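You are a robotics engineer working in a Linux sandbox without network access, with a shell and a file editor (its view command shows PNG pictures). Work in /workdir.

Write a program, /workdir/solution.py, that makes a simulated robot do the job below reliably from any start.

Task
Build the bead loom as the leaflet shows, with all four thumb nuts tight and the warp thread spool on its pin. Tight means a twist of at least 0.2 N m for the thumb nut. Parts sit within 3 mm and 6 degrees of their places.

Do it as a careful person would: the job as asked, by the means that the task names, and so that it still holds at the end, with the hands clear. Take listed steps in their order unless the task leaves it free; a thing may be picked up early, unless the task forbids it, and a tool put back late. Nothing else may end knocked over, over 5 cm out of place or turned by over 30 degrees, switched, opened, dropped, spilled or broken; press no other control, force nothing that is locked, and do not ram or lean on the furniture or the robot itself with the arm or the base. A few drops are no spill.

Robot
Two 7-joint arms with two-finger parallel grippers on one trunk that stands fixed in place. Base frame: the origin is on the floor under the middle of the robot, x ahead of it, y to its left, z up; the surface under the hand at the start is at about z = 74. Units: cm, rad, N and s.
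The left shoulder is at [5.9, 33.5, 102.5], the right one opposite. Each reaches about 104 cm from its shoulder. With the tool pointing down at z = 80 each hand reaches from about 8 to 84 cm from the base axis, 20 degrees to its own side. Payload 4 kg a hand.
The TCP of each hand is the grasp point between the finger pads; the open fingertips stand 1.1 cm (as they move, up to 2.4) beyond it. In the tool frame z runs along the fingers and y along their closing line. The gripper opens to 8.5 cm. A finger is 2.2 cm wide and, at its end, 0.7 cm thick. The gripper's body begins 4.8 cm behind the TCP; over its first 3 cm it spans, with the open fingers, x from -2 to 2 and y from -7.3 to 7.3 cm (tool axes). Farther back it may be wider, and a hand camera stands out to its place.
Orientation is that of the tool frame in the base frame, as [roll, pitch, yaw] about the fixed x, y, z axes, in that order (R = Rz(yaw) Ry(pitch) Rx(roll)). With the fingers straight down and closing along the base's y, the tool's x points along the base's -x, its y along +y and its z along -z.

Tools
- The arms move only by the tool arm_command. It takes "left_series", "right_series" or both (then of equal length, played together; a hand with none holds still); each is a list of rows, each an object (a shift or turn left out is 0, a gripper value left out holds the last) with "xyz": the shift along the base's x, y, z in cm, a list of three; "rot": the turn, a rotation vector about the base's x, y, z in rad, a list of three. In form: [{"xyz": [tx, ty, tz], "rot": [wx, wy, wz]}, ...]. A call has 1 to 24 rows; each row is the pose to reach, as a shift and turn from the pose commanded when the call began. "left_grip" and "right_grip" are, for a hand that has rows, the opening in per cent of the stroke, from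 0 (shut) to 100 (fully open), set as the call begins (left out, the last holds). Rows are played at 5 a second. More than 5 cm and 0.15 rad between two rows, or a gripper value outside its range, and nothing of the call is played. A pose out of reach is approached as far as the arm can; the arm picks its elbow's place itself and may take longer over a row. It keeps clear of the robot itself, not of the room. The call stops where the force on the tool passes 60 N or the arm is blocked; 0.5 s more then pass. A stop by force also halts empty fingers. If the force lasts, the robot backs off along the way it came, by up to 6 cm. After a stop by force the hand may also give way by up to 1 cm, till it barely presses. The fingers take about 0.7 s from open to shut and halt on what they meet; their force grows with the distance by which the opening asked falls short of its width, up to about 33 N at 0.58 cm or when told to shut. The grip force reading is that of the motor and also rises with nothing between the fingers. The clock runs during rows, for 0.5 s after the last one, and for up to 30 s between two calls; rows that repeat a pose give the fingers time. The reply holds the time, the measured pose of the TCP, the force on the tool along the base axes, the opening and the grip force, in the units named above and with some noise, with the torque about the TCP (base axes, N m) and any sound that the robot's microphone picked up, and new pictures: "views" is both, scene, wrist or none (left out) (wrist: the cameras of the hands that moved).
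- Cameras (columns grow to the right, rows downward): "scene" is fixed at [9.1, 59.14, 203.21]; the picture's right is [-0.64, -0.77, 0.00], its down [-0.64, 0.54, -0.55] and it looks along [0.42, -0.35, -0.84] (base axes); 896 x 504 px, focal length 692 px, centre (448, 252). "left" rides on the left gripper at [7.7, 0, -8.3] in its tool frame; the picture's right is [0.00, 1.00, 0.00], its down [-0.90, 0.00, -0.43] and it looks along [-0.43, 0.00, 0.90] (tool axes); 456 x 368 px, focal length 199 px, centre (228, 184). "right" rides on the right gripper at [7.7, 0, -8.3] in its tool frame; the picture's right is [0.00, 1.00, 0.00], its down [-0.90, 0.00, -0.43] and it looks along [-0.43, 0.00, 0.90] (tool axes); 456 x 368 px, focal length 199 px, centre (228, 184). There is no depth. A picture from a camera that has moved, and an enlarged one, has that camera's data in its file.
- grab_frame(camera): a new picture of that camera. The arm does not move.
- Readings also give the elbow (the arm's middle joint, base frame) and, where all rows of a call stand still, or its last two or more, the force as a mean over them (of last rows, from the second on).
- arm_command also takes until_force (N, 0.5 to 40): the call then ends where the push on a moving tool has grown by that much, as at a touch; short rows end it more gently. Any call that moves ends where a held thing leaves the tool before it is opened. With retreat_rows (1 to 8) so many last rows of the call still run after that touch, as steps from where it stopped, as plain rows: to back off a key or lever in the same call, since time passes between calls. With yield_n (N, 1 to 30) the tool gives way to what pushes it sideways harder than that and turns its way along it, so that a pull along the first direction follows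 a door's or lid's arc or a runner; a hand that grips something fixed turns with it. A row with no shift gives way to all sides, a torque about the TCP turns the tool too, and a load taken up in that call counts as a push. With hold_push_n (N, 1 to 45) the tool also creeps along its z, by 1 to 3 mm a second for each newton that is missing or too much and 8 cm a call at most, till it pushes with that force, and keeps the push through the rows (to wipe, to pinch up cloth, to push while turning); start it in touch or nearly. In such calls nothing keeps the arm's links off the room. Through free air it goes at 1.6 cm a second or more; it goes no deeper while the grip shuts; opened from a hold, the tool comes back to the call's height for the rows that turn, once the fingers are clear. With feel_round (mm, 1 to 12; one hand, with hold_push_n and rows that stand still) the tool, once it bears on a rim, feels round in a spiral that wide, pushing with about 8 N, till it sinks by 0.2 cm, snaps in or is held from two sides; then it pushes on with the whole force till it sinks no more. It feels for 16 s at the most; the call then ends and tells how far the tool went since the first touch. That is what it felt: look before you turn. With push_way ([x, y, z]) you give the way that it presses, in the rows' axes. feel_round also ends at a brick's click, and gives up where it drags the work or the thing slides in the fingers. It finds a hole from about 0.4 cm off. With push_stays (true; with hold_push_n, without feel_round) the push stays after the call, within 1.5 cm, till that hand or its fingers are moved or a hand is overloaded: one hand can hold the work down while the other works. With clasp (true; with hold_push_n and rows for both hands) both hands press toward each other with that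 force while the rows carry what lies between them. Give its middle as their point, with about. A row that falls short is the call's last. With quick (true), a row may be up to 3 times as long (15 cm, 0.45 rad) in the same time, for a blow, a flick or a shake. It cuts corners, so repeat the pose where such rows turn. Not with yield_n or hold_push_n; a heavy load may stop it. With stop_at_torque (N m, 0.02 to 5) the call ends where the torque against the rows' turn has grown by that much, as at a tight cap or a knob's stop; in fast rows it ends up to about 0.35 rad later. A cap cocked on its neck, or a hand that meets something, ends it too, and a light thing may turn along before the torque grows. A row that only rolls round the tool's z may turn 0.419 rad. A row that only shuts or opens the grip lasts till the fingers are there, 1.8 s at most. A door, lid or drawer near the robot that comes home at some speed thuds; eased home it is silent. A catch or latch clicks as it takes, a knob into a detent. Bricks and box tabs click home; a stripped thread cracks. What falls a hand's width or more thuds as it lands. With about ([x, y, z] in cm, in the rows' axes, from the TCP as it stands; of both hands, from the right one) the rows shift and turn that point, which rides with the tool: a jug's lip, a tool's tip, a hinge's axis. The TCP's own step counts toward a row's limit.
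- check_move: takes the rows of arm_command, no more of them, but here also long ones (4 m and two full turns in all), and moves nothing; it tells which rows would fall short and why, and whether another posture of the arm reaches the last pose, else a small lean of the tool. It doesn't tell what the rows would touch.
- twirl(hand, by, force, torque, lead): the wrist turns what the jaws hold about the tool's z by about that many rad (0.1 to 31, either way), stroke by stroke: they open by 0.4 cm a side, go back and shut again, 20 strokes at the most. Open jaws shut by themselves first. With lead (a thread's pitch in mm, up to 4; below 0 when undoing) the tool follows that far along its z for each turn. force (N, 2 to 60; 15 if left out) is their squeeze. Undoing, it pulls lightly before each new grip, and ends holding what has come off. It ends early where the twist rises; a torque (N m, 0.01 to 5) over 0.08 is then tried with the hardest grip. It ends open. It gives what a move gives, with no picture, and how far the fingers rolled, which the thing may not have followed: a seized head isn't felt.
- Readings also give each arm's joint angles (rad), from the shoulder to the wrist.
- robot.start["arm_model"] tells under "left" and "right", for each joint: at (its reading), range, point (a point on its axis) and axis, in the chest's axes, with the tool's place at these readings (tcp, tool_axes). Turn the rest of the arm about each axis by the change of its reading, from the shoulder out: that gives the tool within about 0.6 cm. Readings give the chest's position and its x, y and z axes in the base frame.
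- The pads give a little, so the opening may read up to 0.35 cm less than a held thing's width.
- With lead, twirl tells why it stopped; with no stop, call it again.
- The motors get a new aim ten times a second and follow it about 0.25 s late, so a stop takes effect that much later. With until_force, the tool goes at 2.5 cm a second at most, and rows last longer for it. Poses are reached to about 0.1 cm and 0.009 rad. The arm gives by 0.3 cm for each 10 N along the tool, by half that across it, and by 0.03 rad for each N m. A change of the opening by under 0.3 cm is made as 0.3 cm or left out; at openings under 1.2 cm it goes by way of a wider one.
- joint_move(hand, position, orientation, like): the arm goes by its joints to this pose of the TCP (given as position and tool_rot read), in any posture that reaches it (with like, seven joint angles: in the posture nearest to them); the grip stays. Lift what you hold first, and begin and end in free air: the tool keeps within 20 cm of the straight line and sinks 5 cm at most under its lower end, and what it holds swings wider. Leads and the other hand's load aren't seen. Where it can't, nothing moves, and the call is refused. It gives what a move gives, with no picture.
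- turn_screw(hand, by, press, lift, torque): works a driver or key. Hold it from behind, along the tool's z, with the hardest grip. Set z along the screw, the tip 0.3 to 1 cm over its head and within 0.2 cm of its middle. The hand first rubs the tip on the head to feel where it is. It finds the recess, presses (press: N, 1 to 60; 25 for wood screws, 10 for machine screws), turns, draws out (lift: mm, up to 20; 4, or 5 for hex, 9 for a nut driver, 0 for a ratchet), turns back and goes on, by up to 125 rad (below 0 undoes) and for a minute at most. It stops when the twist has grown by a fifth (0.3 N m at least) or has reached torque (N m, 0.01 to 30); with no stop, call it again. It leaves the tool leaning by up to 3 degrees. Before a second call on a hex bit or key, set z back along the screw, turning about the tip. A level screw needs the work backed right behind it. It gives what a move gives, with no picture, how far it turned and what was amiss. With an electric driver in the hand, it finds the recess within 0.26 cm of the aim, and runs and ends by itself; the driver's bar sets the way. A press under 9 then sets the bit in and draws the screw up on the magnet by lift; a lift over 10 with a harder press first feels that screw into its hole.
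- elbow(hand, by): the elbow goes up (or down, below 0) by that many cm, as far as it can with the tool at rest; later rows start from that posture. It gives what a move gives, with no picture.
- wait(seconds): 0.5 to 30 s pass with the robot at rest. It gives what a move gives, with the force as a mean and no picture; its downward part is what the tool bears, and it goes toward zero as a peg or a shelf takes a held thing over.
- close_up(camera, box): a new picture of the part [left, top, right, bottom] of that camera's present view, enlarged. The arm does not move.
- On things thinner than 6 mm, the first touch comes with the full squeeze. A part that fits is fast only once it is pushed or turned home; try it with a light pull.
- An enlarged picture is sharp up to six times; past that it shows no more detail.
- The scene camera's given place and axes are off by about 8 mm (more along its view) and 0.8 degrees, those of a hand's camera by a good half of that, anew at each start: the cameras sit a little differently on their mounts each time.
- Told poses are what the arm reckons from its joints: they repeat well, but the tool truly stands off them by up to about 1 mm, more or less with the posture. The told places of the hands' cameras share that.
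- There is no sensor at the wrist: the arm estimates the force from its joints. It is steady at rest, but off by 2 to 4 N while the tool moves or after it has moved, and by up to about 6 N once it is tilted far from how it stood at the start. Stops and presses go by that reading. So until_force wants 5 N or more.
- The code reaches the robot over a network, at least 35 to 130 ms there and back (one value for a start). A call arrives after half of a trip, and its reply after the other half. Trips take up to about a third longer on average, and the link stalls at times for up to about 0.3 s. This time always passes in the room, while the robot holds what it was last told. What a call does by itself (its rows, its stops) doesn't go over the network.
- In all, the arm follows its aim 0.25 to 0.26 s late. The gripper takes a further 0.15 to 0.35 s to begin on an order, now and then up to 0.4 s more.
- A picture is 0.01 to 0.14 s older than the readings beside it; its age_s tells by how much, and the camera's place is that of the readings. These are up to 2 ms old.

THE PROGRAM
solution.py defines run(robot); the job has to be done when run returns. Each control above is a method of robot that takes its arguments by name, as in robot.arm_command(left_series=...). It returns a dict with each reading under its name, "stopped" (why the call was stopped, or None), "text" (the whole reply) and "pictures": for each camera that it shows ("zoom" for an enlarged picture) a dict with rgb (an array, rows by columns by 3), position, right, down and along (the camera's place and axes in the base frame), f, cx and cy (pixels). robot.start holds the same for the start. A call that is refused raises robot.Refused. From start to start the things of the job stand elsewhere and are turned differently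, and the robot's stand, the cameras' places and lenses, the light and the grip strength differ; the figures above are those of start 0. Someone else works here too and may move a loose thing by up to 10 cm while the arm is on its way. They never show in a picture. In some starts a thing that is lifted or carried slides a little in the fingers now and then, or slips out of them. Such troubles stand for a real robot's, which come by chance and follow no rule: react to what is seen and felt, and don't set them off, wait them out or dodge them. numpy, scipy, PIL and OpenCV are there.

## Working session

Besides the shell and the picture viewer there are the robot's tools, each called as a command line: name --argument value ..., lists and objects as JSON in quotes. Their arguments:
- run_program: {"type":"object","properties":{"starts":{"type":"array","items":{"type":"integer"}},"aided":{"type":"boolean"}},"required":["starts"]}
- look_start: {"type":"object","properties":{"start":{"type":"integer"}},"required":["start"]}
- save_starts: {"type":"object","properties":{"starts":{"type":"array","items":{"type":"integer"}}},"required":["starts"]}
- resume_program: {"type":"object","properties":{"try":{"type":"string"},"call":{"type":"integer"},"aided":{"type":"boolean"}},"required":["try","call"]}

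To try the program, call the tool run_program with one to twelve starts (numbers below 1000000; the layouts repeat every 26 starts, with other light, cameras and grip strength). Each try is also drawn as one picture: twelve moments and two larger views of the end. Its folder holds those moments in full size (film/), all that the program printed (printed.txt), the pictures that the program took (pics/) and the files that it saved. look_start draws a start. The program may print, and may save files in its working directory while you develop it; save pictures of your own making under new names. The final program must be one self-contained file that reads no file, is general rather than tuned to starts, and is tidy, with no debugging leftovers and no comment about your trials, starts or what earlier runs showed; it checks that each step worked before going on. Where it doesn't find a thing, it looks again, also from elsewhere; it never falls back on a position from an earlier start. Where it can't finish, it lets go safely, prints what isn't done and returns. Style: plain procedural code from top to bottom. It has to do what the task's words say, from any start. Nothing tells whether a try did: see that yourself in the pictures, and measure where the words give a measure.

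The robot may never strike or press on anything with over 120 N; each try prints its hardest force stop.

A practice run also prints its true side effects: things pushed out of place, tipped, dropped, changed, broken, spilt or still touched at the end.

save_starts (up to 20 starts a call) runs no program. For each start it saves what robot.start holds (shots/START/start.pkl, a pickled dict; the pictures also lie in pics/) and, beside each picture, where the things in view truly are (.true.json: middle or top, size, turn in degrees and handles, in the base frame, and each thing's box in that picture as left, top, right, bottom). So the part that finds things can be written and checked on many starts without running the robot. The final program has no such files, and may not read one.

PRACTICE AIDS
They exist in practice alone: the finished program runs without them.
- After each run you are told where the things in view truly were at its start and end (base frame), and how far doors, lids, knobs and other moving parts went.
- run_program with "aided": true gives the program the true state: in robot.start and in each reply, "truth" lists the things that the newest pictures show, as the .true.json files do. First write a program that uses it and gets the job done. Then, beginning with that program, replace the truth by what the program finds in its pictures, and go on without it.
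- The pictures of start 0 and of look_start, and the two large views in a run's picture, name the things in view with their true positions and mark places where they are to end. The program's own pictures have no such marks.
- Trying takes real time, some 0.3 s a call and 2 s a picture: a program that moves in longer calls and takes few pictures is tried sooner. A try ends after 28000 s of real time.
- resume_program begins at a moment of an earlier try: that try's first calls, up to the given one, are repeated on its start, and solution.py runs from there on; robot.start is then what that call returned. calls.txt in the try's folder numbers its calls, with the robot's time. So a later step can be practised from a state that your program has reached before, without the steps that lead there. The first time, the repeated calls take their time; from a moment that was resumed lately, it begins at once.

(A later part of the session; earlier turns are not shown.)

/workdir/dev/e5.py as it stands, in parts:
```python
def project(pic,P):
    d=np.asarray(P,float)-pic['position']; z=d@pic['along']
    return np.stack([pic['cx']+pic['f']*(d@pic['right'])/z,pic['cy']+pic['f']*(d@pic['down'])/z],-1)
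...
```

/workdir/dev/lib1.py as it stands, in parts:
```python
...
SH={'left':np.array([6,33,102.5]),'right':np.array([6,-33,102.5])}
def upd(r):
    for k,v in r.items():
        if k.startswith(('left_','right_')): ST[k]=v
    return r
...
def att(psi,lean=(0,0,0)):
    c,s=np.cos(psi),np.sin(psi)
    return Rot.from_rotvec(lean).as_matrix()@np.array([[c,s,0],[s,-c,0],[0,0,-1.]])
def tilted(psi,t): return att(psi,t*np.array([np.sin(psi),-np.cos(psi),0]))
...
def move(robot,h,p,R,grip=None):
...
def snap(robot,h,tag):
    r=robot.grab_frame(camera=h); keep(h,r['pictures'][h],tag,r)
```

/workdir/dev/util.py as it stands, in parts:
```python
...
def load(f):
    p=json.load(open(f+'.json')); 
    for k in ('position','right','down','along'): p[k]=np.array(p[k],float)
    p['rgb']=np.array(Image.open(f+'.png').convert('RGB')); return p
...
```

View /tmp/a.png

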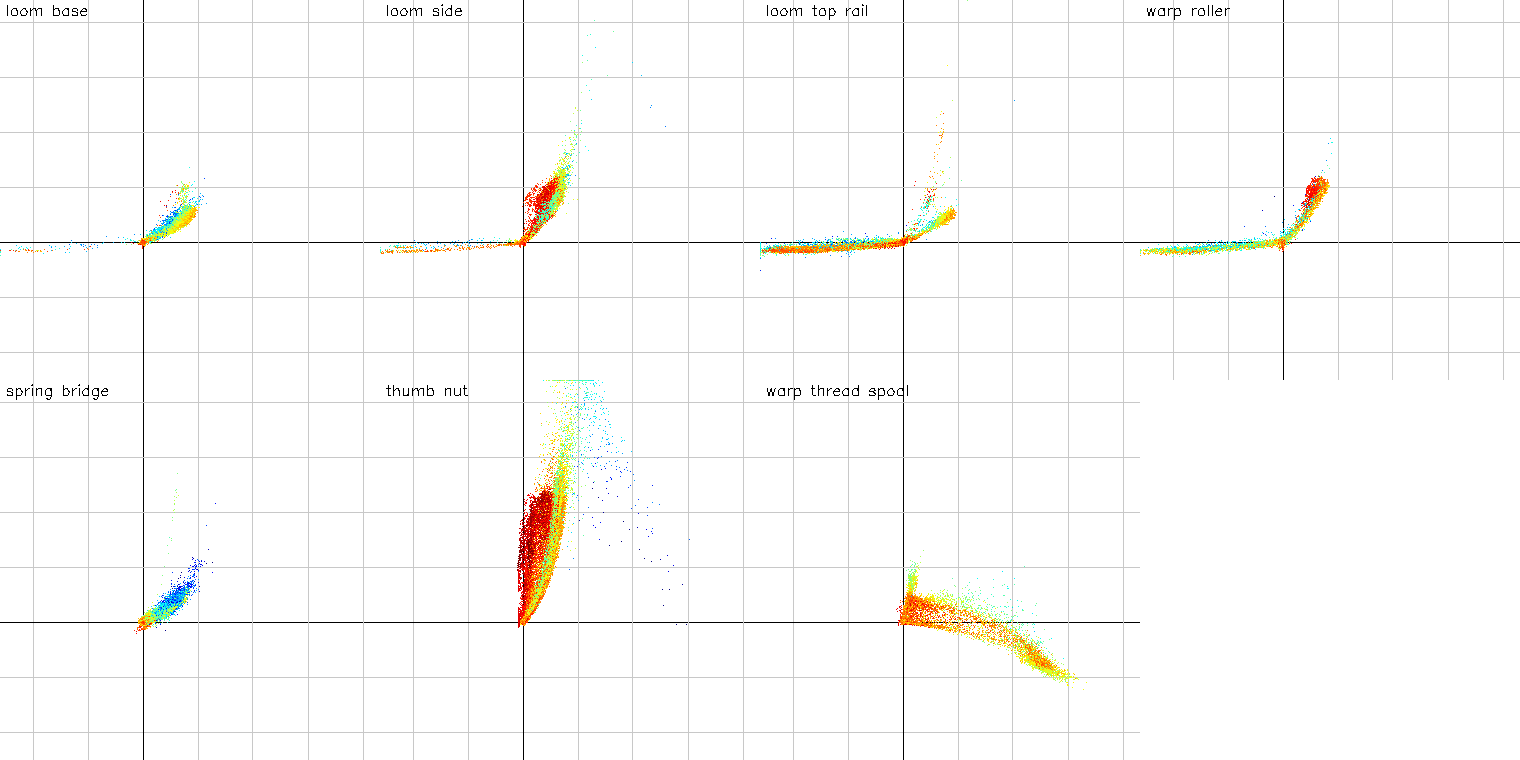

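```bash
cd /workdir; mkdir -p src; cat > src/a_shapes.py <<'E'
"""Builds the bead loom: sides, rollers, bridges, top rails, thumb nuts, spool.

Lengths are in cm and angles in rad. A pose is a 4 x 4 matrix in the robot's base frame.
The parts are found by fitting their outlines to the pictures of the hand cameras.
"""
import cv2
import numpy as np
from scipy.spatial.transform import Rotation

# ---------------------------------------------------------------- poses

UP = np.array([0.0, 0.0, 1.0])


def make_pose(position=(0, 0, 0), turn=(0, 0, 0)):
    """A pose from a position and a rotation vector."""
    pose = np.eye(4)
    pose[:3, :3] = Rotation.from_rotvec(np.array(turn, float)).as_matrix()
    pose[:3, 3] = position
    return pose


def inverse(pose):
    return np.linalg.inv(pose)


def apply(pose, points):
    return np.asarray(points, float) @ pose[:3, :3].T + pose[:3, 3]


def turn_of(pose):
    return Rotation.from_matrix(pose[:3, :3]).as_rotvec()


def yaw_of(pose):
    return np.arctan2(pose[1, 0], pose[0, 0])


def shifted(pose, shift):
    return make_pose(shift) @ pose


def norm(vector):
    return np.linalg.norm(vector, axis=-1)


def wrap(angle, period=2 * np.pi):
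    return (angle + period / 2) % period - period / 2


# ---------------------------------------------------------------- shapes

GREY, TEAL, YELLOW, BROWN, RED, HAND = range(6)


def prism(first, second, colour):
    """The convex solid between two rings of corners: its faces and points on its edges."""
    first, second = np.array(first, float), np.array(second, float)
    count = len(first)
    corners = np.vstack([first, second])
    centre = corners.mean(0)
    cap = np.cross(first[1] - first[0], first[2] - first[1])
    normals = np.vstack([np.cross(np.roll(first, -1, 0) - first, second - first), cap, cap])
    anchors = np.vstack([first, first[0], second[0]])
    normals *= (np.sign(((anchors - centre) * normals).sum(1)) / norm(normals))[:, None]
    edges = []
    for i in range(count):
        j = (i + 1) % count
        for a, b, other in ((first[i], second[i], (i - 1) % count), (first[i], first[j], count),
                            (second[i], second[j], count + 1)):
            steps = max(1, round(norm(b - a) / 0.3))
            edges += [np.r_[a + (b - a) * (k + 0.5) / steps, (b - a) / norm(b - a), normals[i], normals[other], colour]
                      for k in range(steps)]
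    return {"normals": normals, "offsets": (normals * anchors).sum(1), "corners": corners, "colour": colour,
            "centre": centre, "radius": norm(corners - centre).max(), "edges": np.array(edges)}


def block(xs, ys, zs, colour):
    ring = [(xs[0], ys[0]), (xs[1], ys[0]), (xs[1], ys[1]), (xs[0], ys[1])]
    return prism([(x, y, zs[0]) for x, y in ring], [(x, y, zs[1]) for x, y in ring], colour)


def post(x, y, zs, radii, colour, count=24):
    """An upright cone or cylinder."""
    angles = np.arange(count) * 2 * np.pi / count
    return prism(*[[(x + r * np.cos(a), y + r * np.sin(a), z) for a in angles] for z, r in zip(zs, radii)], colour)


def shaft(xs, radii, colour, count=24):
    """A cone or cylinder along the x axis."""
    angles = (np.arange(count) + 0.5) * 2 * np.pi / count
    return prism(*[[(x, r * np.cos(a), r * np.sin(a)) for a in angles] for x, r in zip(xs, radii)], colour)


def rim(x, y, z, radius, colour, facing=1):
    """Points round the mouth of an upright hole, in the form of a solid's edge points."""
    angles = np.arange(20) * np.pi / 10
    return [np.r_[x + radius * np.cos(a), y + radius * np.sin(a), z, -np.sin(a), np.cos(a), 0,
                  0, 0, facing, -np.cos(a), -np.sin(a), 0, colour] for a in angles]


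def make_shape(solids, rims=()):
    edges = np.vstack([solid["edges"] for solid in solids])
    rims = np.array(rims, float).reshape(-1, edges.shape[1])
    corners = np.vstack([solid["corners"] for solid in solids])
    return {"solids": solids, "edges": np.vstack([edges, rims]), "corners": corners,
            "is_rim": np.arange(len(edges) + len(rims)) >= len(edges)}


# The loom's frame: the origin is on the table amid the studs, x runs along the base, away from the pin.
STUD = 4.5
BASE_TOP = 1.8
STUD_TOP = 7.8
PIN_X = -18.0
PIN_TOP = 5.6
BRIDGE_X = 9.2
ROLLER_X = 12.5
STUDS = [(x, y) for y in (-STUD, STUD) for x in (-STUD, STUD)]

SHAPES = {
    "base": make_shape(
        [block((-21.1, 15.4), (-6.6, 6.6), (0, BASE_TOP), BROWN),
         post(PIN_X, 0, (BASE_TOP, PIN_TOP), (0.5, 0.5), YELLOW)]
        + [post(x, y, (BASE_TOP, STUD_TOP), (0.3, 0.3), GREY, 12) for x, y in STUDS]),
    "side": make_shape(
        [block((-14.5, 14.5), (-0.8, 0.8), (0, 2.75), YELLOW), block((-8.4, 8.4), (-0.8, 0.8), (2.75, 4), YELLOW)]
        + [block((s * a, s * b), (-0.8, 0.8), (2.75, z), YELLOW)
           for s in (-1, 1) for a, b, z in ((10.0, 12.0, 4), (12.0, 13.0, 3.12), (13.0, 14.5, 4))],
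        [point for x in (-STUD, STUD) for point in rim(x, 0, 4, 0.38, YELLOW) + rim(x, 0, 0, 0.38, YELLOW, -1)]),
    "rail": make_shape(
        [block((-14.5, 14.5), (-0.8, 0.8), (0, 1.2), TEAL)],
        [point for x in (-STUD, STUD) for point in rim(x, 0, 1.2, 0.38, TEAL) + rim(x, 0, 0, 0.38, TEAL, -1)]),
    "roller": make_shape(
        [shaft((-3.5, 3.5), (1.1, 1.1), YELLOW), shaft((-5.5, 5.5), (0.4, 0.4), GREY, 8)]
        + [shaft((s * 5.5, s * 6.9), (1.35, 1.35), TEAL) for s in (-1, 1)]),
    "bridge": make_shape(
        [block((-5.3, 5.3), (-0.7, 0.7), (0, 1.2), BROWN), block((-3.5, 3.5), (-0.7, 0.7), (1.2, 3.0), BROWN),
         block((-3.2, 3.2), (-0.3, 0.3), (3.0, 3.5), GREY)]),
    "nut": make_shape(
        [post(0, 0, (0, 0.5), (0.8, 0.8), YELLOW), post(0, 0, (0.5, 1.5), (1.29, 1.29), YELLOW),
         post(0, 0, (1.5, 1.6), (1.29, 1.2), YELLOW)]),
    "spool": make_shape(
        [post(0, 0, (0, 0.4), (1.85, 1.85), YELLOW), post(0, 0, (0.4, 4.4), (1.7, 1.5), RED),
         post(0, 0, (4.4, 5.2), (1.0, 1.0), YELLOW)]),
}


def make_thing(kind, pose):
    return {"kind": kind, "shape": SHAPES[kind], "pose": pose}


def tip_reach(width):
    """How far the fingertips stand beyond the TCP at this opening."""
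    return 2.39 - 5.7 + np.sqrt(5.7 ** 2 - (width / 2 - 0.65) ** 2)


def hand_shape(width):
    """The fingers and the gripper's body, in the tool frame."""
    half, tip = width / 2, tip_reach(width)

    def section(x, inner, outer, z, side):
        return [(-x, side * inner, z), (x, side * inner, z), (x, side * outer, z), (-x, side * outer, z)]

    solids = [block((-2, 2), (-4, 4), (-7.8, -5.2), HAND), post(0, 0, (-30, -7.8), (4.6, 3.9), HAND, 12),
              block((-5.8, -3), (-1.8, 1.8), (-12.5, -7), HAND)]
    for s in (-1, 1):
        solids.append(prism(section(1.1, half, half + 0.75, tip, s), section(1.1, half, half + 1.5, tip - 1.8, s), HAND))
        solids.append(prism(section(1.1, half, half + 1.5, tip - 1.8, s), section(1.2, half, half + 1.6, tip - 3.8, s), HAND))
        solids.append(prism(section(1.95, half + 0.3, half + 3.1, tip - 3.8, s),
                            section(1.95, 0.7, 6.1 + 0.14 * width, -7.5, s), HAND))
    return {"solids": solids}


E
cat > src/b_vision.py <<'E'
# ---------------------------------------------------------------- pictures

HANDS = ("left", "right")
CAMERA_TILT = 0.4452
NOMINAL_MOUNT = make_pose((7.68, 0, -8.285), (0, -CAMERA_TILT, 0)) @ make_pose(turn=(0, 0, np.pi / 2))

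world = {}  # all that is known of the table, the things on it and the hands


def colour_cast(pictures):
    """Gains that make the grey table grey, from whole pictures of one camera."""
    pixels = np.vstack([cv2.blur(p["rgb"], (3, 3))[:200:2, ::2].reshape(-1, 3) for p in pictures]).astype(float)
    pixels = pixels[(pixels.min(1) > 60) & (pixels.max(1) < 248)]
    tints = np.log(pixels / pixels[:, 1:2])
    tint = np.zeros(3)
    for reach in (0.3, 0.15, 0.08, 0.05):
        near = norm(tints - tint) < reach
        if near.any():
            tint = np.median(tints[near], 0)
    return np.exp(-tint)


def colour_classes(rgb, gains):
    """The colour class of each pixel, by its hue and saturation."""
    smooth = cv2.GaussianBlur(rgb.astype(np.float32), (0, 0), 0.7)
    clipped = np.clip((smooth.min(2, keepdims=True) - 225) / 25, 0, 1)
    red, green, blue = np.moveaxis(smooth * (gains + (1 - gains) * clipped), 2, 0)
    hue = np.degrees(np.arctan2(green - blue, red - green))
    strength = np.hypot(green - blue, red - green) / (smooth.max(2) + 25)
    classes = np.full(hue.shape, GREY, np.uint8)
    classes[(np.abs(hue) > 140) & (strength > 0.16)] = TEAL
    classes[(hue > 41) & (hue < 110) & (strength > 0.13)] = YELLOW
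    classes[(hue > -4) & (hue <= 41) & (strength > 0.11)] = BROWN
    classes[(hue > -50) & (hue <= 2) & (strength > 0.33)] = RED
    return classes


def make_view(hand, picture, width):
    """A picture of a hand's camera, with the place of the tool at that moment."""
    camera = np.eye(4)
    axes = np.stack([picture["right"], picture["down"], picture["along"]], 1)
    camera[:3, :3] = Rotation.from_matrix(axes).as_matrix()
    camera[:3, 3] = picture["position"]
    rgb = np.asarray(picture["rgb"])
    return {"hand": hand, "tool": camera @ inverse(NOMINAL_MOUNT), "f": picture["f"],
            "centre": np.array([picture["cx"], picture["cy"]]), "rgb": rgb.astype(np.float32),
            "classes": colour_classes(rgb, world["gains"][hand]), "fingers": hand_shape(width)}


def camera_of(view):
    return view["tool"] @ world["mount"][view["hand"]]


def to_pixels(view, local):
    """Pixels of points that are given in the camera's frame."""
    return view["centre"] + view["f"] * local[..., :2] / np.maximum(local[..., 2:], 0.5)


def sample(image, pixels, mode=cv2.INTER_LINEAR):
    pixels = (pixels - 0.5).astype(np.float32)
    return cv2.remap(image, pixels[..., 0], pixels[..., 1], mode, borderMode=cv2.BORDER_REPLICATE)


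def in_picture(view, pixels, margin):
    height, width = view["classes"].shape
    return ((pixels > margin) & (pixels < np.array([width, height]) - margin)).all(-1)


def first_hits(origin, rays, things):
    """For each ray, where it first meets one of the things (in ray lengths), and the colour there."""
    depth, colour = np.full(len(rays), np.inf), np.full(len(rays), -1)
    lengths = norm(rays)
    for thing in things:
        start, ways = apply(inverse(thing["pose"]), origin), rays @ thing["pose"][:3, :3]
        for solid in thing["shape"]["solids"]:
            to_centre = solid["centre"] - start
            near = np.nonzero(to_centre @ to_centre - (ways @ to_centre / lengths) ** 2 < solid["radius"] ** 2)[0]
            if len(near) == 0:
                continue
            slope = ways[near] @ solid["normals"].T
            slope[np.abs(slope) < 1e-9] = 1e-9
            cross = (solid["offsets"] - solid["normals"] @ start) / slope
            enter, leave = np.where(slope < 0, cross, -np.inf).max(1), np.where(slope > 0, cross, np.inf).min(1)
            hit = (enter < leave) & (enter > 0) & (enter < depth[near])
            depth[near[hit]], colour[near[hit]] = enter[hit], solid["colour"]
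    return depth, colour


def fingers_of(view):
    return {"shape": view["fingers"], "pose": view["tool"]}


# ---------------------------------------------------------------- fitting outlines

def outline(view, thing, others):
    """The points of a thing's outline that should show in the view, with their outward normals in pixels."""
    camera = camera_of(view)
    to_camera = inverse(camera) @ thing["pose"]
    edges, is_rim = thing["shape"]["edges"], thing["shape"]["is_rim"]
    to_eye = inverse(to_camera)[:3, 3] - edges[:, :3]
    facing = (edges[:, 6:9] * to_eye).sum(1) / norm(to_eye), (edges[:, 9:12] * to_eye).sum(1)
    local = apply(to_camera, edges[:, :3])
    keep = np.where(is_rim, facing[0] > 0.3, (facing[0] > 0) != (facing[1] > 0))
    keep &= (edges[:, 12] != GREY) & (local[:, 2] > 2) & in_picture(view, to_pixels(view, local), 4)
    edges, is_rim, local = edges[keep], is_rim[keep], local[keep]
    pixels = to_pixels(view, local)
    along = to_pixels(view, apply(to_camera, edges[:, :3] + 0.01 * edges[:, 3:6])) - pixels
    normal = along[:, ::-1] * (1, -1) / (norm(along)[:, None] + 1e-12)
    outward = edges[:, 9:12] + edges[:, 6:9] * ~is_rim[:, None]
    outward = to_pixels(view, apply(to_camera, edges[:, :3] + 0.01 * outward)) - pixels
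    normal *= np.sign((normal * outward).sum(1))[:, None]
    keep = norm(along) * local[:, 2] / view["f"] > 0.003
    scene = [thing, fingers_of(view)] + [other for other in others if other is not thing]
    for offset in (3, -2):
        rays = np.c_[(pixels + offset * normal - view["centre"]) / view["f"], np.ones(len(pixels))]
        depth, colour = first_hits(camera[:3, 3], rays @ camera[:3, :3].T, scene)
        if offset > 0:
            keep &= np.where(is_rim, colour == edges[:, 12], (colour != edges[:, 12]) & (depth > local[:, 2] - 0.3))
        else:
            keep &= colour == edges[:, 12]
    return {"points": edges[keep, :3], "pixels": pixels[keep], "normal": normal[keep], "colour": edges[keep, 12],
            "is_rim": is_rim[keep], "scale": view["f"] / local[keep, 2]}


def match_edges(view, line, reach):
    """Seeks the edge across each outline point, up to reach (cm) away. Gives its offset in pixels, or nan."""
    if len(line["points"]) == 0:
        return np.zeros(0)
    span = np.maximum(reach * line["scale"], 2.5)
    step = np.maximum(span / 20, 0.5)
    offsets = np.arange(-28, 29) * step[:, None]
    pixels = line["pixels"][:, None] + offsets[..., None] * line["normal"][:, None]
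    rgb = sample(view["rgb"], pixels)
    own = (sample(view["classes"], pixels, cv2.INTER_NEAREST) == line["colour"][:, None]).astype(float)
    light = rgb.max(2)
    middle = np.arange(8, 49)
    inside = np.max([own[:, middle - k] for k in (2, 4, 6)], 0) * 0.5 + (own[:, middle - 4] + own[:, middle - 7]) / 4
    outside = 1 - (own[:, middle + 4] + own[:, middle + 5] + own[:, middle + 7]) / 3
    darker = light[:, middle + 3] < 0.75 * light[:, middle - 3]
    outside = np.where(line["is_rim"][:, None], np.maximum(outside, darker), outside)
    change = norm(rgb[:, 2:] - rgb[:, :-2]) / np.sqrt(light[:, 1:-1] + 30)
    change = np.pad(change, ((0, 0), (1, 1)))
    peak = (change[:, middle] >= change[:, middle - 1]) & (change[:, middle] > change[:, middle + 1])
    valid = peak & (inside > 0.7) & (outside > 0.6) & (change[:, middle] > 0.4) & in_picture(view, pixels[:, middle], 2)
    valid &= np.abs(offsets[:, middle]) <= span[:, None]
    score = valid * change[:, middle] * inside * outside / (1 + (offsets[:, middle] / span[:, None]) ** 2)
    rows, best = np.arange(len(score)), middle[score.argmax(1)]
    before, top, after = (change[rows, best + k] for k in (-1, 0, 1))
    found = offsets[rows, best] + step * np.clip(0.5 * (before - after) / (before - 2 * top + after - 1e-9), -0.5, 0.5)
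    return np.where(valid.any(1), found, np.nan)


def edge_terms(view, thing, line, target):
    """Distances (pixels) from outline points to their edges, and their slopes by the thing's and the camera's pose."""
    to_camera = inverse(camera_of(view)) @ thing["pose"]
    local = apply(to_camera, line["points"])
    pixels, normal = to_pixels(view, local), line["normal"]
    slope = np.c_[normal * view["f"], -(normal * (pixels - view["centre"])).sum(1)] / local[:, 2:]
    own = slope @ to_camera[:3, :3]
    return (((target - pixels) * normal).sum(1), np.c_[own, np.cross(line["points"], own)],
            -np.c_[slope, np.cross(local, slope)])


def fit(views, things, freedom, others=(), reaches=(1.2, 0.6, 0.3, 0.15), mount_freedom=None):
    """Moves the things so that their outlines meet the edges in the views.

    freedom tells how far each may be off: in its own x, y, z, and about these axes.
    With mount_freedom, the camera's place on the hand is fitted along with them.
    Each thing gets "support", the share of its outline that was found, and "spread", how sure its pose is.
    """
    scene = list(things) + [other for other in others if not any(other is thing for thing in things)]
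    hand = views[0]["hand"]
    priors = [inverse(thing["pose"]) for thing in things] + [inverse(world["mount"][hand])]
    limits = np.r_[np.tile(freedom, len(things)), mount_freedom if mount_freedom is not None else np.zeros(6)]
    stiffness = 1 / np.maximum(limits, 1e-5) ** 2
    for reach in reaches:
        matches = []
        for view in views:
            for index, thing in enumerate(things):
                line = outline(view, thing, scene)
                found = match_edges(view, line, reach)
                matches.append((view, index, line, line["pixels"] + found[:, None] * line["normal"]))
        for softness in (1, 0.5, 0.33, 0.25):
            drifts = [prior @ pose for prior, pose in zip(priors, [t["pose"] for t in things] + [world["mount"][hand]])]
            matrix = np.diag(stiffness)
            vector = -stiffness * np.concatenate([np.r_[drift[:3, 3], turn_of(drift)] for drift in drifts])
            tally = np.zeros((len(things), 2))
            for view, index, line, target in matches:
                miss, by_thing, by_camera = edge_terms(view, things[index], line, target)
                found = np.isfinite(miss)
                miss = np.nan_to_num(miss)
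                noise = np.hypot(1.0, 0.07 * line["scale"])
                weight = found / noise ** 2 / (1 + (miss / np.maximum(softness * reach * line["scale"], 0.7)) ** 2) ** 2
                slopes = np.c_[by_thing, by_camera]
                slots = np.r_[6 * index:6 * index + 6, len(limits) - 6:len(limits)]
                matrix[np.ix_(slots, slots)] += slopes.T @ (slopes * weight[:, None])
                vector[slots] += slopes.T @ (weight * miss)
                tally[index] += (found & (np.abs(miss) < 1 + 0.1 * line["scale"])).sum(), len(miss)
            steps = np.linalg.solve(matrix, vector).reshape(-1, 6)
            for thing, step in zip(things, steps):
                thing["pose"] = thing["pose"] @ make_pose(step[:3], step[3:])
            if mount_freedom is not None:
                world["mount"][hand] = world["mount"][hand] @ make_pose(steps[-1, :3], steps[-1, 3:])
    spreads = np.sqrt(np.diag(np.linalg.inv(matrix))).reshape(-1, 6)
    for thing, (met, expected), spread in zip(things, tally, spreads):
        thing.update(support=met / (expected + 3), spread=spread)


E
cat > dev/dv.py <<'E'
import pickle,glob,sys,time
from PIL import Image
for f in sorted(glob.glob('/workdir/src/[a-c]_*.py')): exec(compile(open(f).read(),f,'exec'))
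np.set_printoptions(precision=3,suppress=True,linewidth=170)
KIND={'loom base':'base','loom side':'side','loom top rail':'rail','warp roller':'roller','spring bridge':'bridge','warp thread spool':'spool','thumb nut':'nut'}
def true_thing(t):
    k=KIND[t['name']]; y=np.radians(t['yaw']); c=np.array(t['centre'],float); c[2]=t['foot_top_z'][0]
    if k in('roller','bridge'): y+=np.pi/2
    if k=='roller': c[2]+=1.3
    if k=='base':
        y=np.pi/2+wrap(y-np.pi/2,np.pi); c[:2]+=2.85*np.array([np.cos(y),np.sin(y)])
    return make_thing(k,make_pose(c,(0,0,y)))
def loadlog(f):
    L,T=pickle.load(open(f,'rb'))
    world['gains']={h:colour_cast([p for p in L if p['hand']==h and p['tag']=='survey']) for h in HANDS}
    world['mount']={h:NOMINAL_MOUNT.copy() for h in HANDS}; world['table']=74.0
    V=[dict(make_view(p['hand'],p,p['width']),tag=p['tag']) for p in L]
    return V,[true_thing(t) for t in T if t['name'] in KIND]
PAL=np.array([[128,128,128],[0,200,200],[255,230,0],[120,60,20],[255,0,80]],np.uint8)
def draw(view,things,others=(),k=1,reach=.15):
    im=cv2.resize(view['rgb'].astype(np.uint8),None,fx=k,fy=k,interpolation=cv2.INTER_CUBIC)
    for t in things:
        l=outline(view,t,list(things)+list(others)); f=match_edges(view,l,reach)
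        for p,g,s in zip(l['pixels'],f,l['scale']):
            u,v=(p*k).astype(int); im[max(v-(k>1),0):v+1,max(u-(k>1),0):u+1]=(0,255,0) if abs(g)<1+.1*s else (255,0,255)
    return im
def show(ims,cols=4,out='/tmp/a.png'):
    ims=list(ims); ims+=[ims[0]*0]*(-len(ims)%cols)
    Image.fromarray(np.vstack([np.hstack(ims[i:i+cols]) for i in range(0,len(ims),cols)])).save(out)
def off(a,b):
    d=inverse(b['pose'])@a['pose']; return np.r_[d[:3,3],np.degrees(turn_of(d))]
E
cat > /tmp/t.py <<'E'
exec(open('dev/dv.py').read())
FLAT=[2,2,0,0,0,.1]
for s in (9,22,4):
    V,T=loadlog(f'runs/007_start{s}/log.pkl'); T0=[dict(t) for t in T]
    for h in HANDS:
        t0=time.time(); vs=[v for v in V if v['hand']==h and v['tag'] in('calib',)]
        b=[t for t in T if t['kind']=='base'][0]
        fit(vs,[b],FLAT,T,reaches=(2.5,1.5,.8,.4,.2),mount_freedom=[.6]*3+[.015]*3)
        d=inverse(NOMINAL_MOUNT)@world['mount'][h]; print(s,h,'base only',d[:3,3],turn_of(d),round(b['support'],2),b['pose'][:3,3],round(time.time()-t0,1))
        vs=[v for v in V if v['hand']==h]
        fit(vs,T,FLAT,reaches=(.6,.3,.15),mount_freedom=[.6]*3+[.015]*3)
        d=inverse(NOMINAL_MOUNT)@world['mount'][h]; print(s,h,'all      ',d[:3,3],turn_of(d),round(time.time()-t0,1))
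    if s==9:
        for t,u in zip(T,T0): print(t['kind'],off(t,u),round(t['support'],2))
        zs=[v for v in V if v['tag'].startswith('zoom') and v['hand']=='right'][:6]+[v for v in V if v['tag']=='calib'][4:10:5]
        show([draw(v,T) for v in zs]+[PAL[v['classes']] for v in zs])
E
python3 /tmp/t.py
```

```text
9 left base only [-0.845  0.056 -0.341] [-0.003 -0.004 -0.006] 0.94 [53.79   6.053 74.   ] 0.2
9 left all       [-0.829  0.137 -0.069] [-0.    -0.004 -0.008] 4.0
9 right base only [-0.172 -0.254 -0.713] [-0.003 -0.003 -0.005] 0.92 [53.754  5.911 74.   ] 0.3
9 right all       [-0.139 -0.113 -0.555] [-0.    -0.005 -0.001] 3.6
base [ 0.007  0.044 -0.     0.    -0.    -0.132] 0.91
side [-0.087  0.048  0.     0.     0.     0.23 ] 0.97
rail [-0.063 -0.033  0.     0.     0.     0.464] 1.0
roller [ 0.119  0.096  0.    -0.     0.     0.225] 0.87
bridge [-0.072 -0.028  0.    -0.    -0.     0.123] 0.71
side [ 0.086 -0.009  0.    -0.    -0.    -0.344] 0.0
rail [-0.158 -0.047  0.    -0.     0.    -0.158] 0.99
roller [ 0.123  0.017  0.    -0.     0.    -0.23 ] 0.92
bridge [ 0.16  -0.048  0.     0.     0.     0.672] 0.88
spool [-0.011  0.108  0.     0.    -0.     1.046] 0.71
nut [ 0.093  0.044 -0.     0.     0.    11.78 ] 0.8
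nut [-0.017 -0.125  0.    -0.    -0.    13.745] 0.77
nut [-0.085 -0.07  -0.    -0.    -0.     1.261] 0.87
nut [-0.052  0.093  0.    -0.    -0.     7.907] 0.75
22 left base only [ 0.745  0.276 -0.126] [ 0.002 -0.009  0.005] 0.87 [76.329  5.622 74.   ] 0.3
22 left all       [0.425 0.063 0.024] [ 0.001 -0.006 -0.002] 5.0
22 right base only [-0.199  0.319 -0.22 ] [-0.004  0.004 -0.002] 0.84 [76.654  5.832 74.   ] 0.3
22 right all       [-0.023  0.321  0.014] [-0.004  0.001 -0.002] 4.3
4 left base only [-0.45   0.319 -0.19 ] [-0.005 -0.003  0.005] 0.95 [69.142 11.818 74.   ] 0.3
4 left all       [-0.393  0.413  0.017] [-0.002 -0.004  0.002] 4.1
4 right base only [ 0.208 -0.5    0.111] [ 0.003 -0.005  0.009] 0.94 [69.097 11.927 74.   ] 0.3
4 right all       [ 0.092 -0.367  0.319] [ 0.007 -0.001  0.002] 4.8
```

View /tmp/a.png

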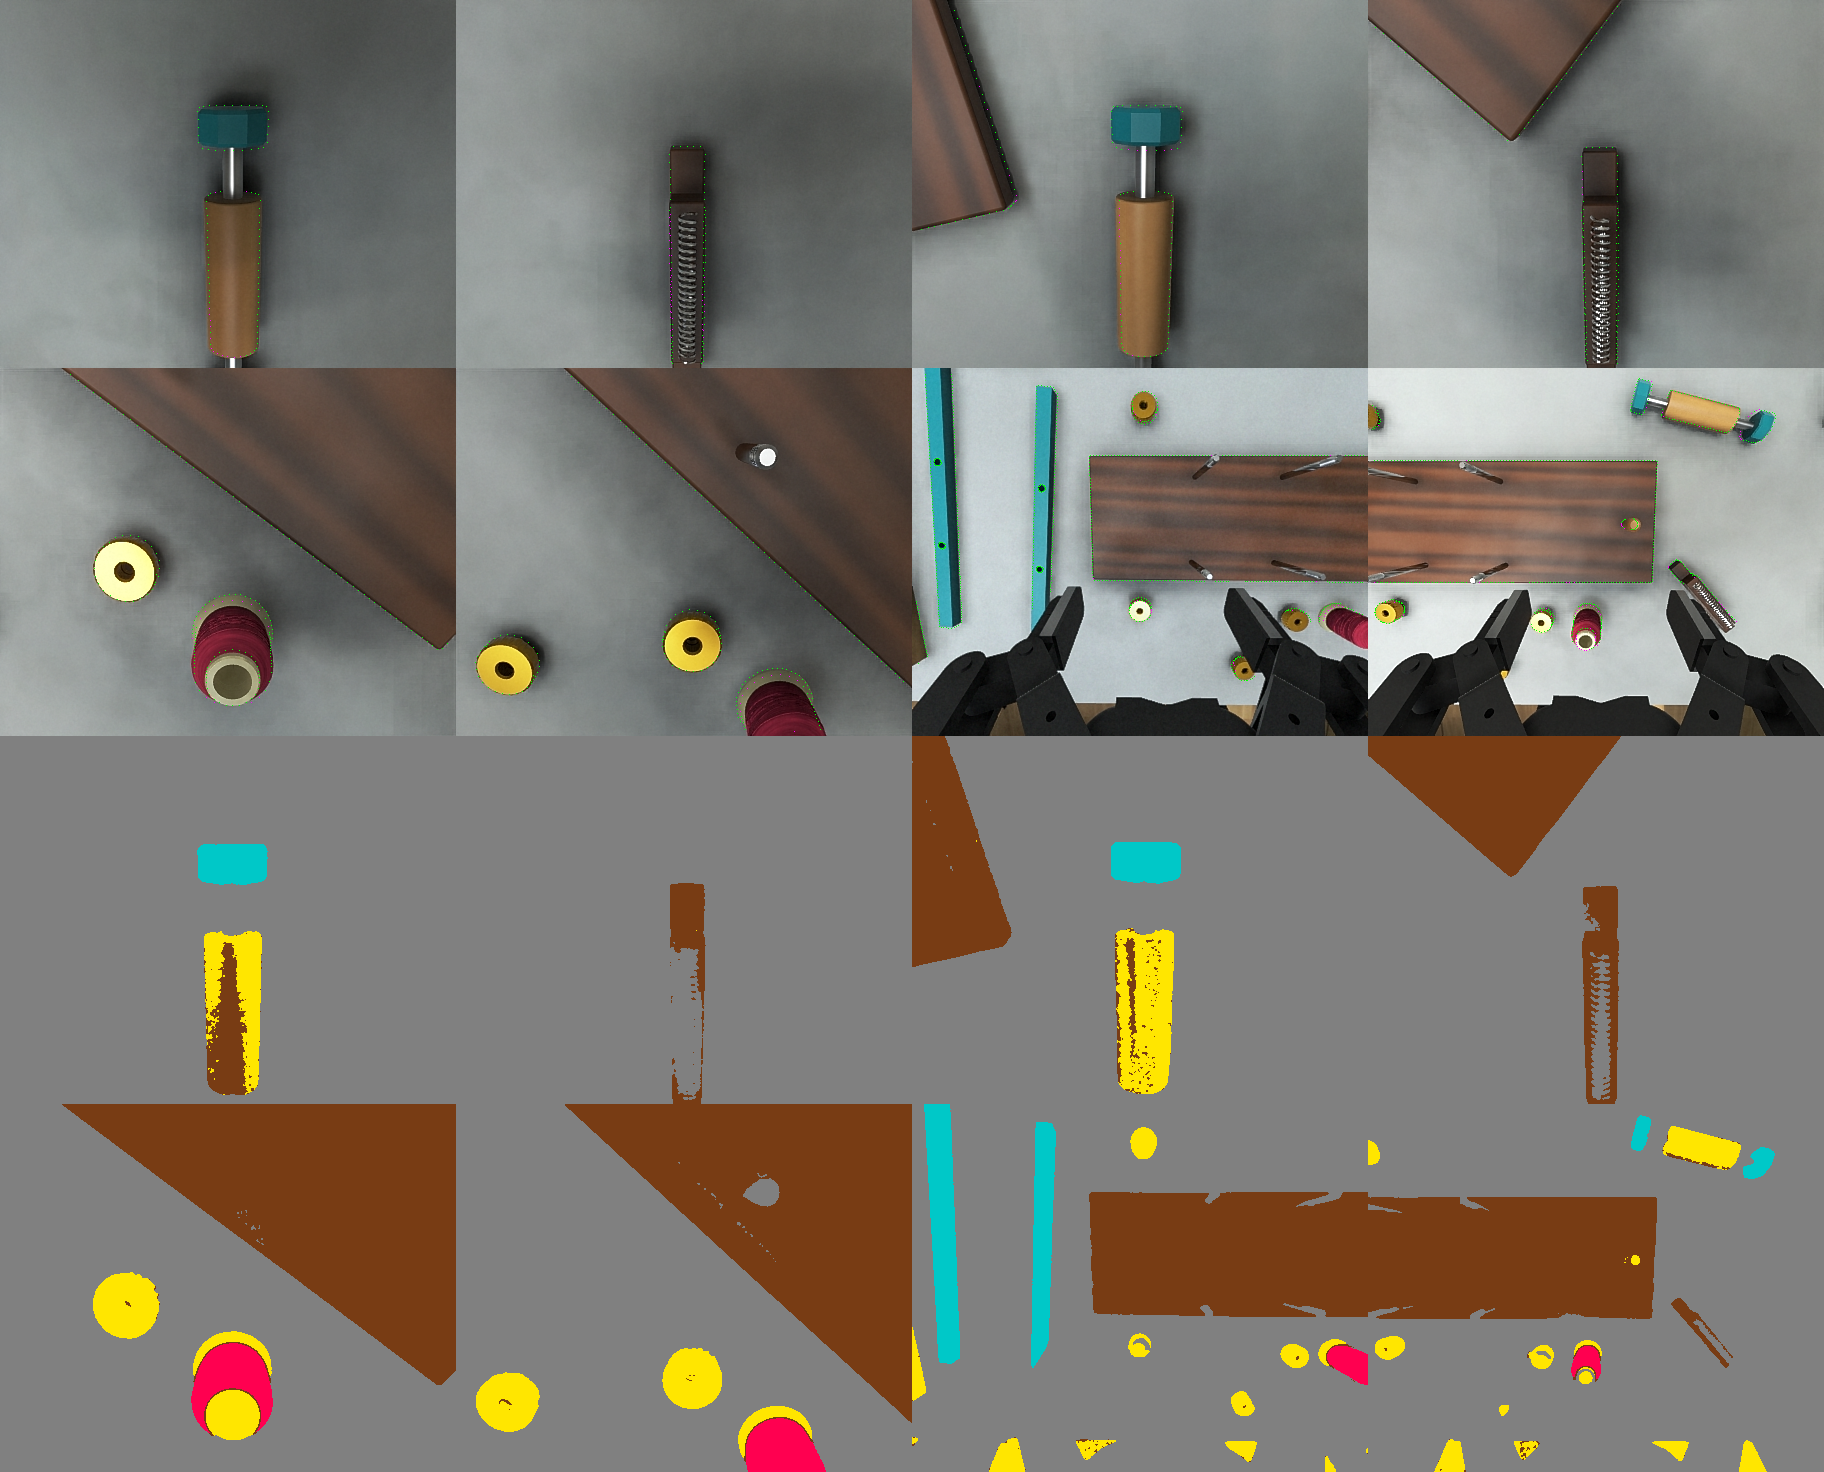

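```bash
cd /workdir; python3 - <<'E'
s=open('dev/lib1.py').read()
open('dev/e6.py','w').write(s+'''
def zoomat(robot,h,box,tag):
    r=robot.close_up(camera=h,box=box); keep(h,r['pictures']['zoom'],tag,r)
def fitlean(h,p,psi,lim=72):
    hd=np.arctan2(*(np.array(p)-SH[h])[1::-1]); lean=0
    while lean<.9 and np.linalg.norm(p-31*att(psi,lean*np.array([np.sin(hd),-np.cos(hd),0]))[:,2]-SH[h])>lim: lean+=.03
    return att(psi,lean*np.array([np.sin(hd),-np.cos(hd),0]))
def run(robot):
    upd(robot.start); T=list(robot.start['truth'])
    for h in SH: keep(h,robot.start['pictures'][h],'survey',robot.start)
    for h,s in (('left',1),('right',-1)):
        upd(robot.joint_move(hand=h,position=[50,s*38,105],orientation=[np.pi,0,0],like=[-.2,.4,-.2,1.4,.1,1.35,0]))
    for h,s in (('left',1),('right',-1)):
        snap(robot,h,'survey')
        move(robot,h,[62,s*40,107],tilted(0,.4)); snap(robot,h,'survey')
        move(robot,h,[56,s*8,107],tilted(-s*.3,.4)); snap(robot,h,'survey')
        move(robot,h,[44,s*8,104],tilted(-s*.3,-.1)); snap(robot,h,'survey')
        move(robot,h,[48,s*25,104],tilted(s*1.3,.2)); snap(robot,h,'survey')
        move(robot,h,[50,s*42,104],tilted(0,0))
    for p in LOG: T+=p['truth'] or []
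    b=np.array([t for t in T if t['name']=='loom base'][0]['centre'])
    for h,s in (('left',1),('right',-1)):
        for d,z,psi,t in (((-4,s*2),90,-s*1.57,0),((-4,s*12),88,-s*2.4,0),((-6,s*2),90,s*1.2,.2),((-4,s*12),87,0,.4)):
            p=np.array([b[0]+d[0],b[1]+d[1],z]); R=tilted(psi,t)
            while np.linalg.norm(p-31*R[:,2]-SH[h])>71: p[:2]+=(SH[h]-p)[:2]*.01
            move(robot,h,p,R); snap(robot,h,'calib')
        for t in {(t['name'],tuple(t['centre'])):t for t in T}.values():
            c=np.array(t['centre'])
            if t['name'] in('loom base','loom leaflet') or (c[1]>3)!=(h=='left'): continue
            psi=np.radians(t['yaw']+(90 if t['size'][1]>t['size'][0] else 0)); hd=np.arctan2(*(c-SH[h])[1::-1])
            if abs(t['size'][0]-t['size'][1])<.1: psi=hd
            psi=hd+(psi-hd+np.pi/2)%np.pi-np.pi/2
            p=np.array([c[0],c[1],87.])
            move(robot,h,p,fitlean(h,p,psi),grip=100); snap(robot,h,'near '+t['name'])
            if t['size'][0]<20: zoomat(robot,h,[114,60,342,244],'zoom '+t['name'])
        zoomat(robot,h,[104,150,352,350],'fingers')
        zoomat(robot,h,[104,200,204,280],'finger')
        move(robot,h,[50,s*42,104],tilted(0,0))
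    for p in LOG: T+=p['truth'] or []
    T=list({(t['name'],tuple(t['centre'])):t for t in T}.values())
    print([(t['centre'],t['yaw']) for t in T if 'leaflet' in t['name']])
    pickle.dump((LOG,T),open('log.pkl','wb'))
''')
E
cp dev/e6.py solution.py
```

```text
(no output)
```

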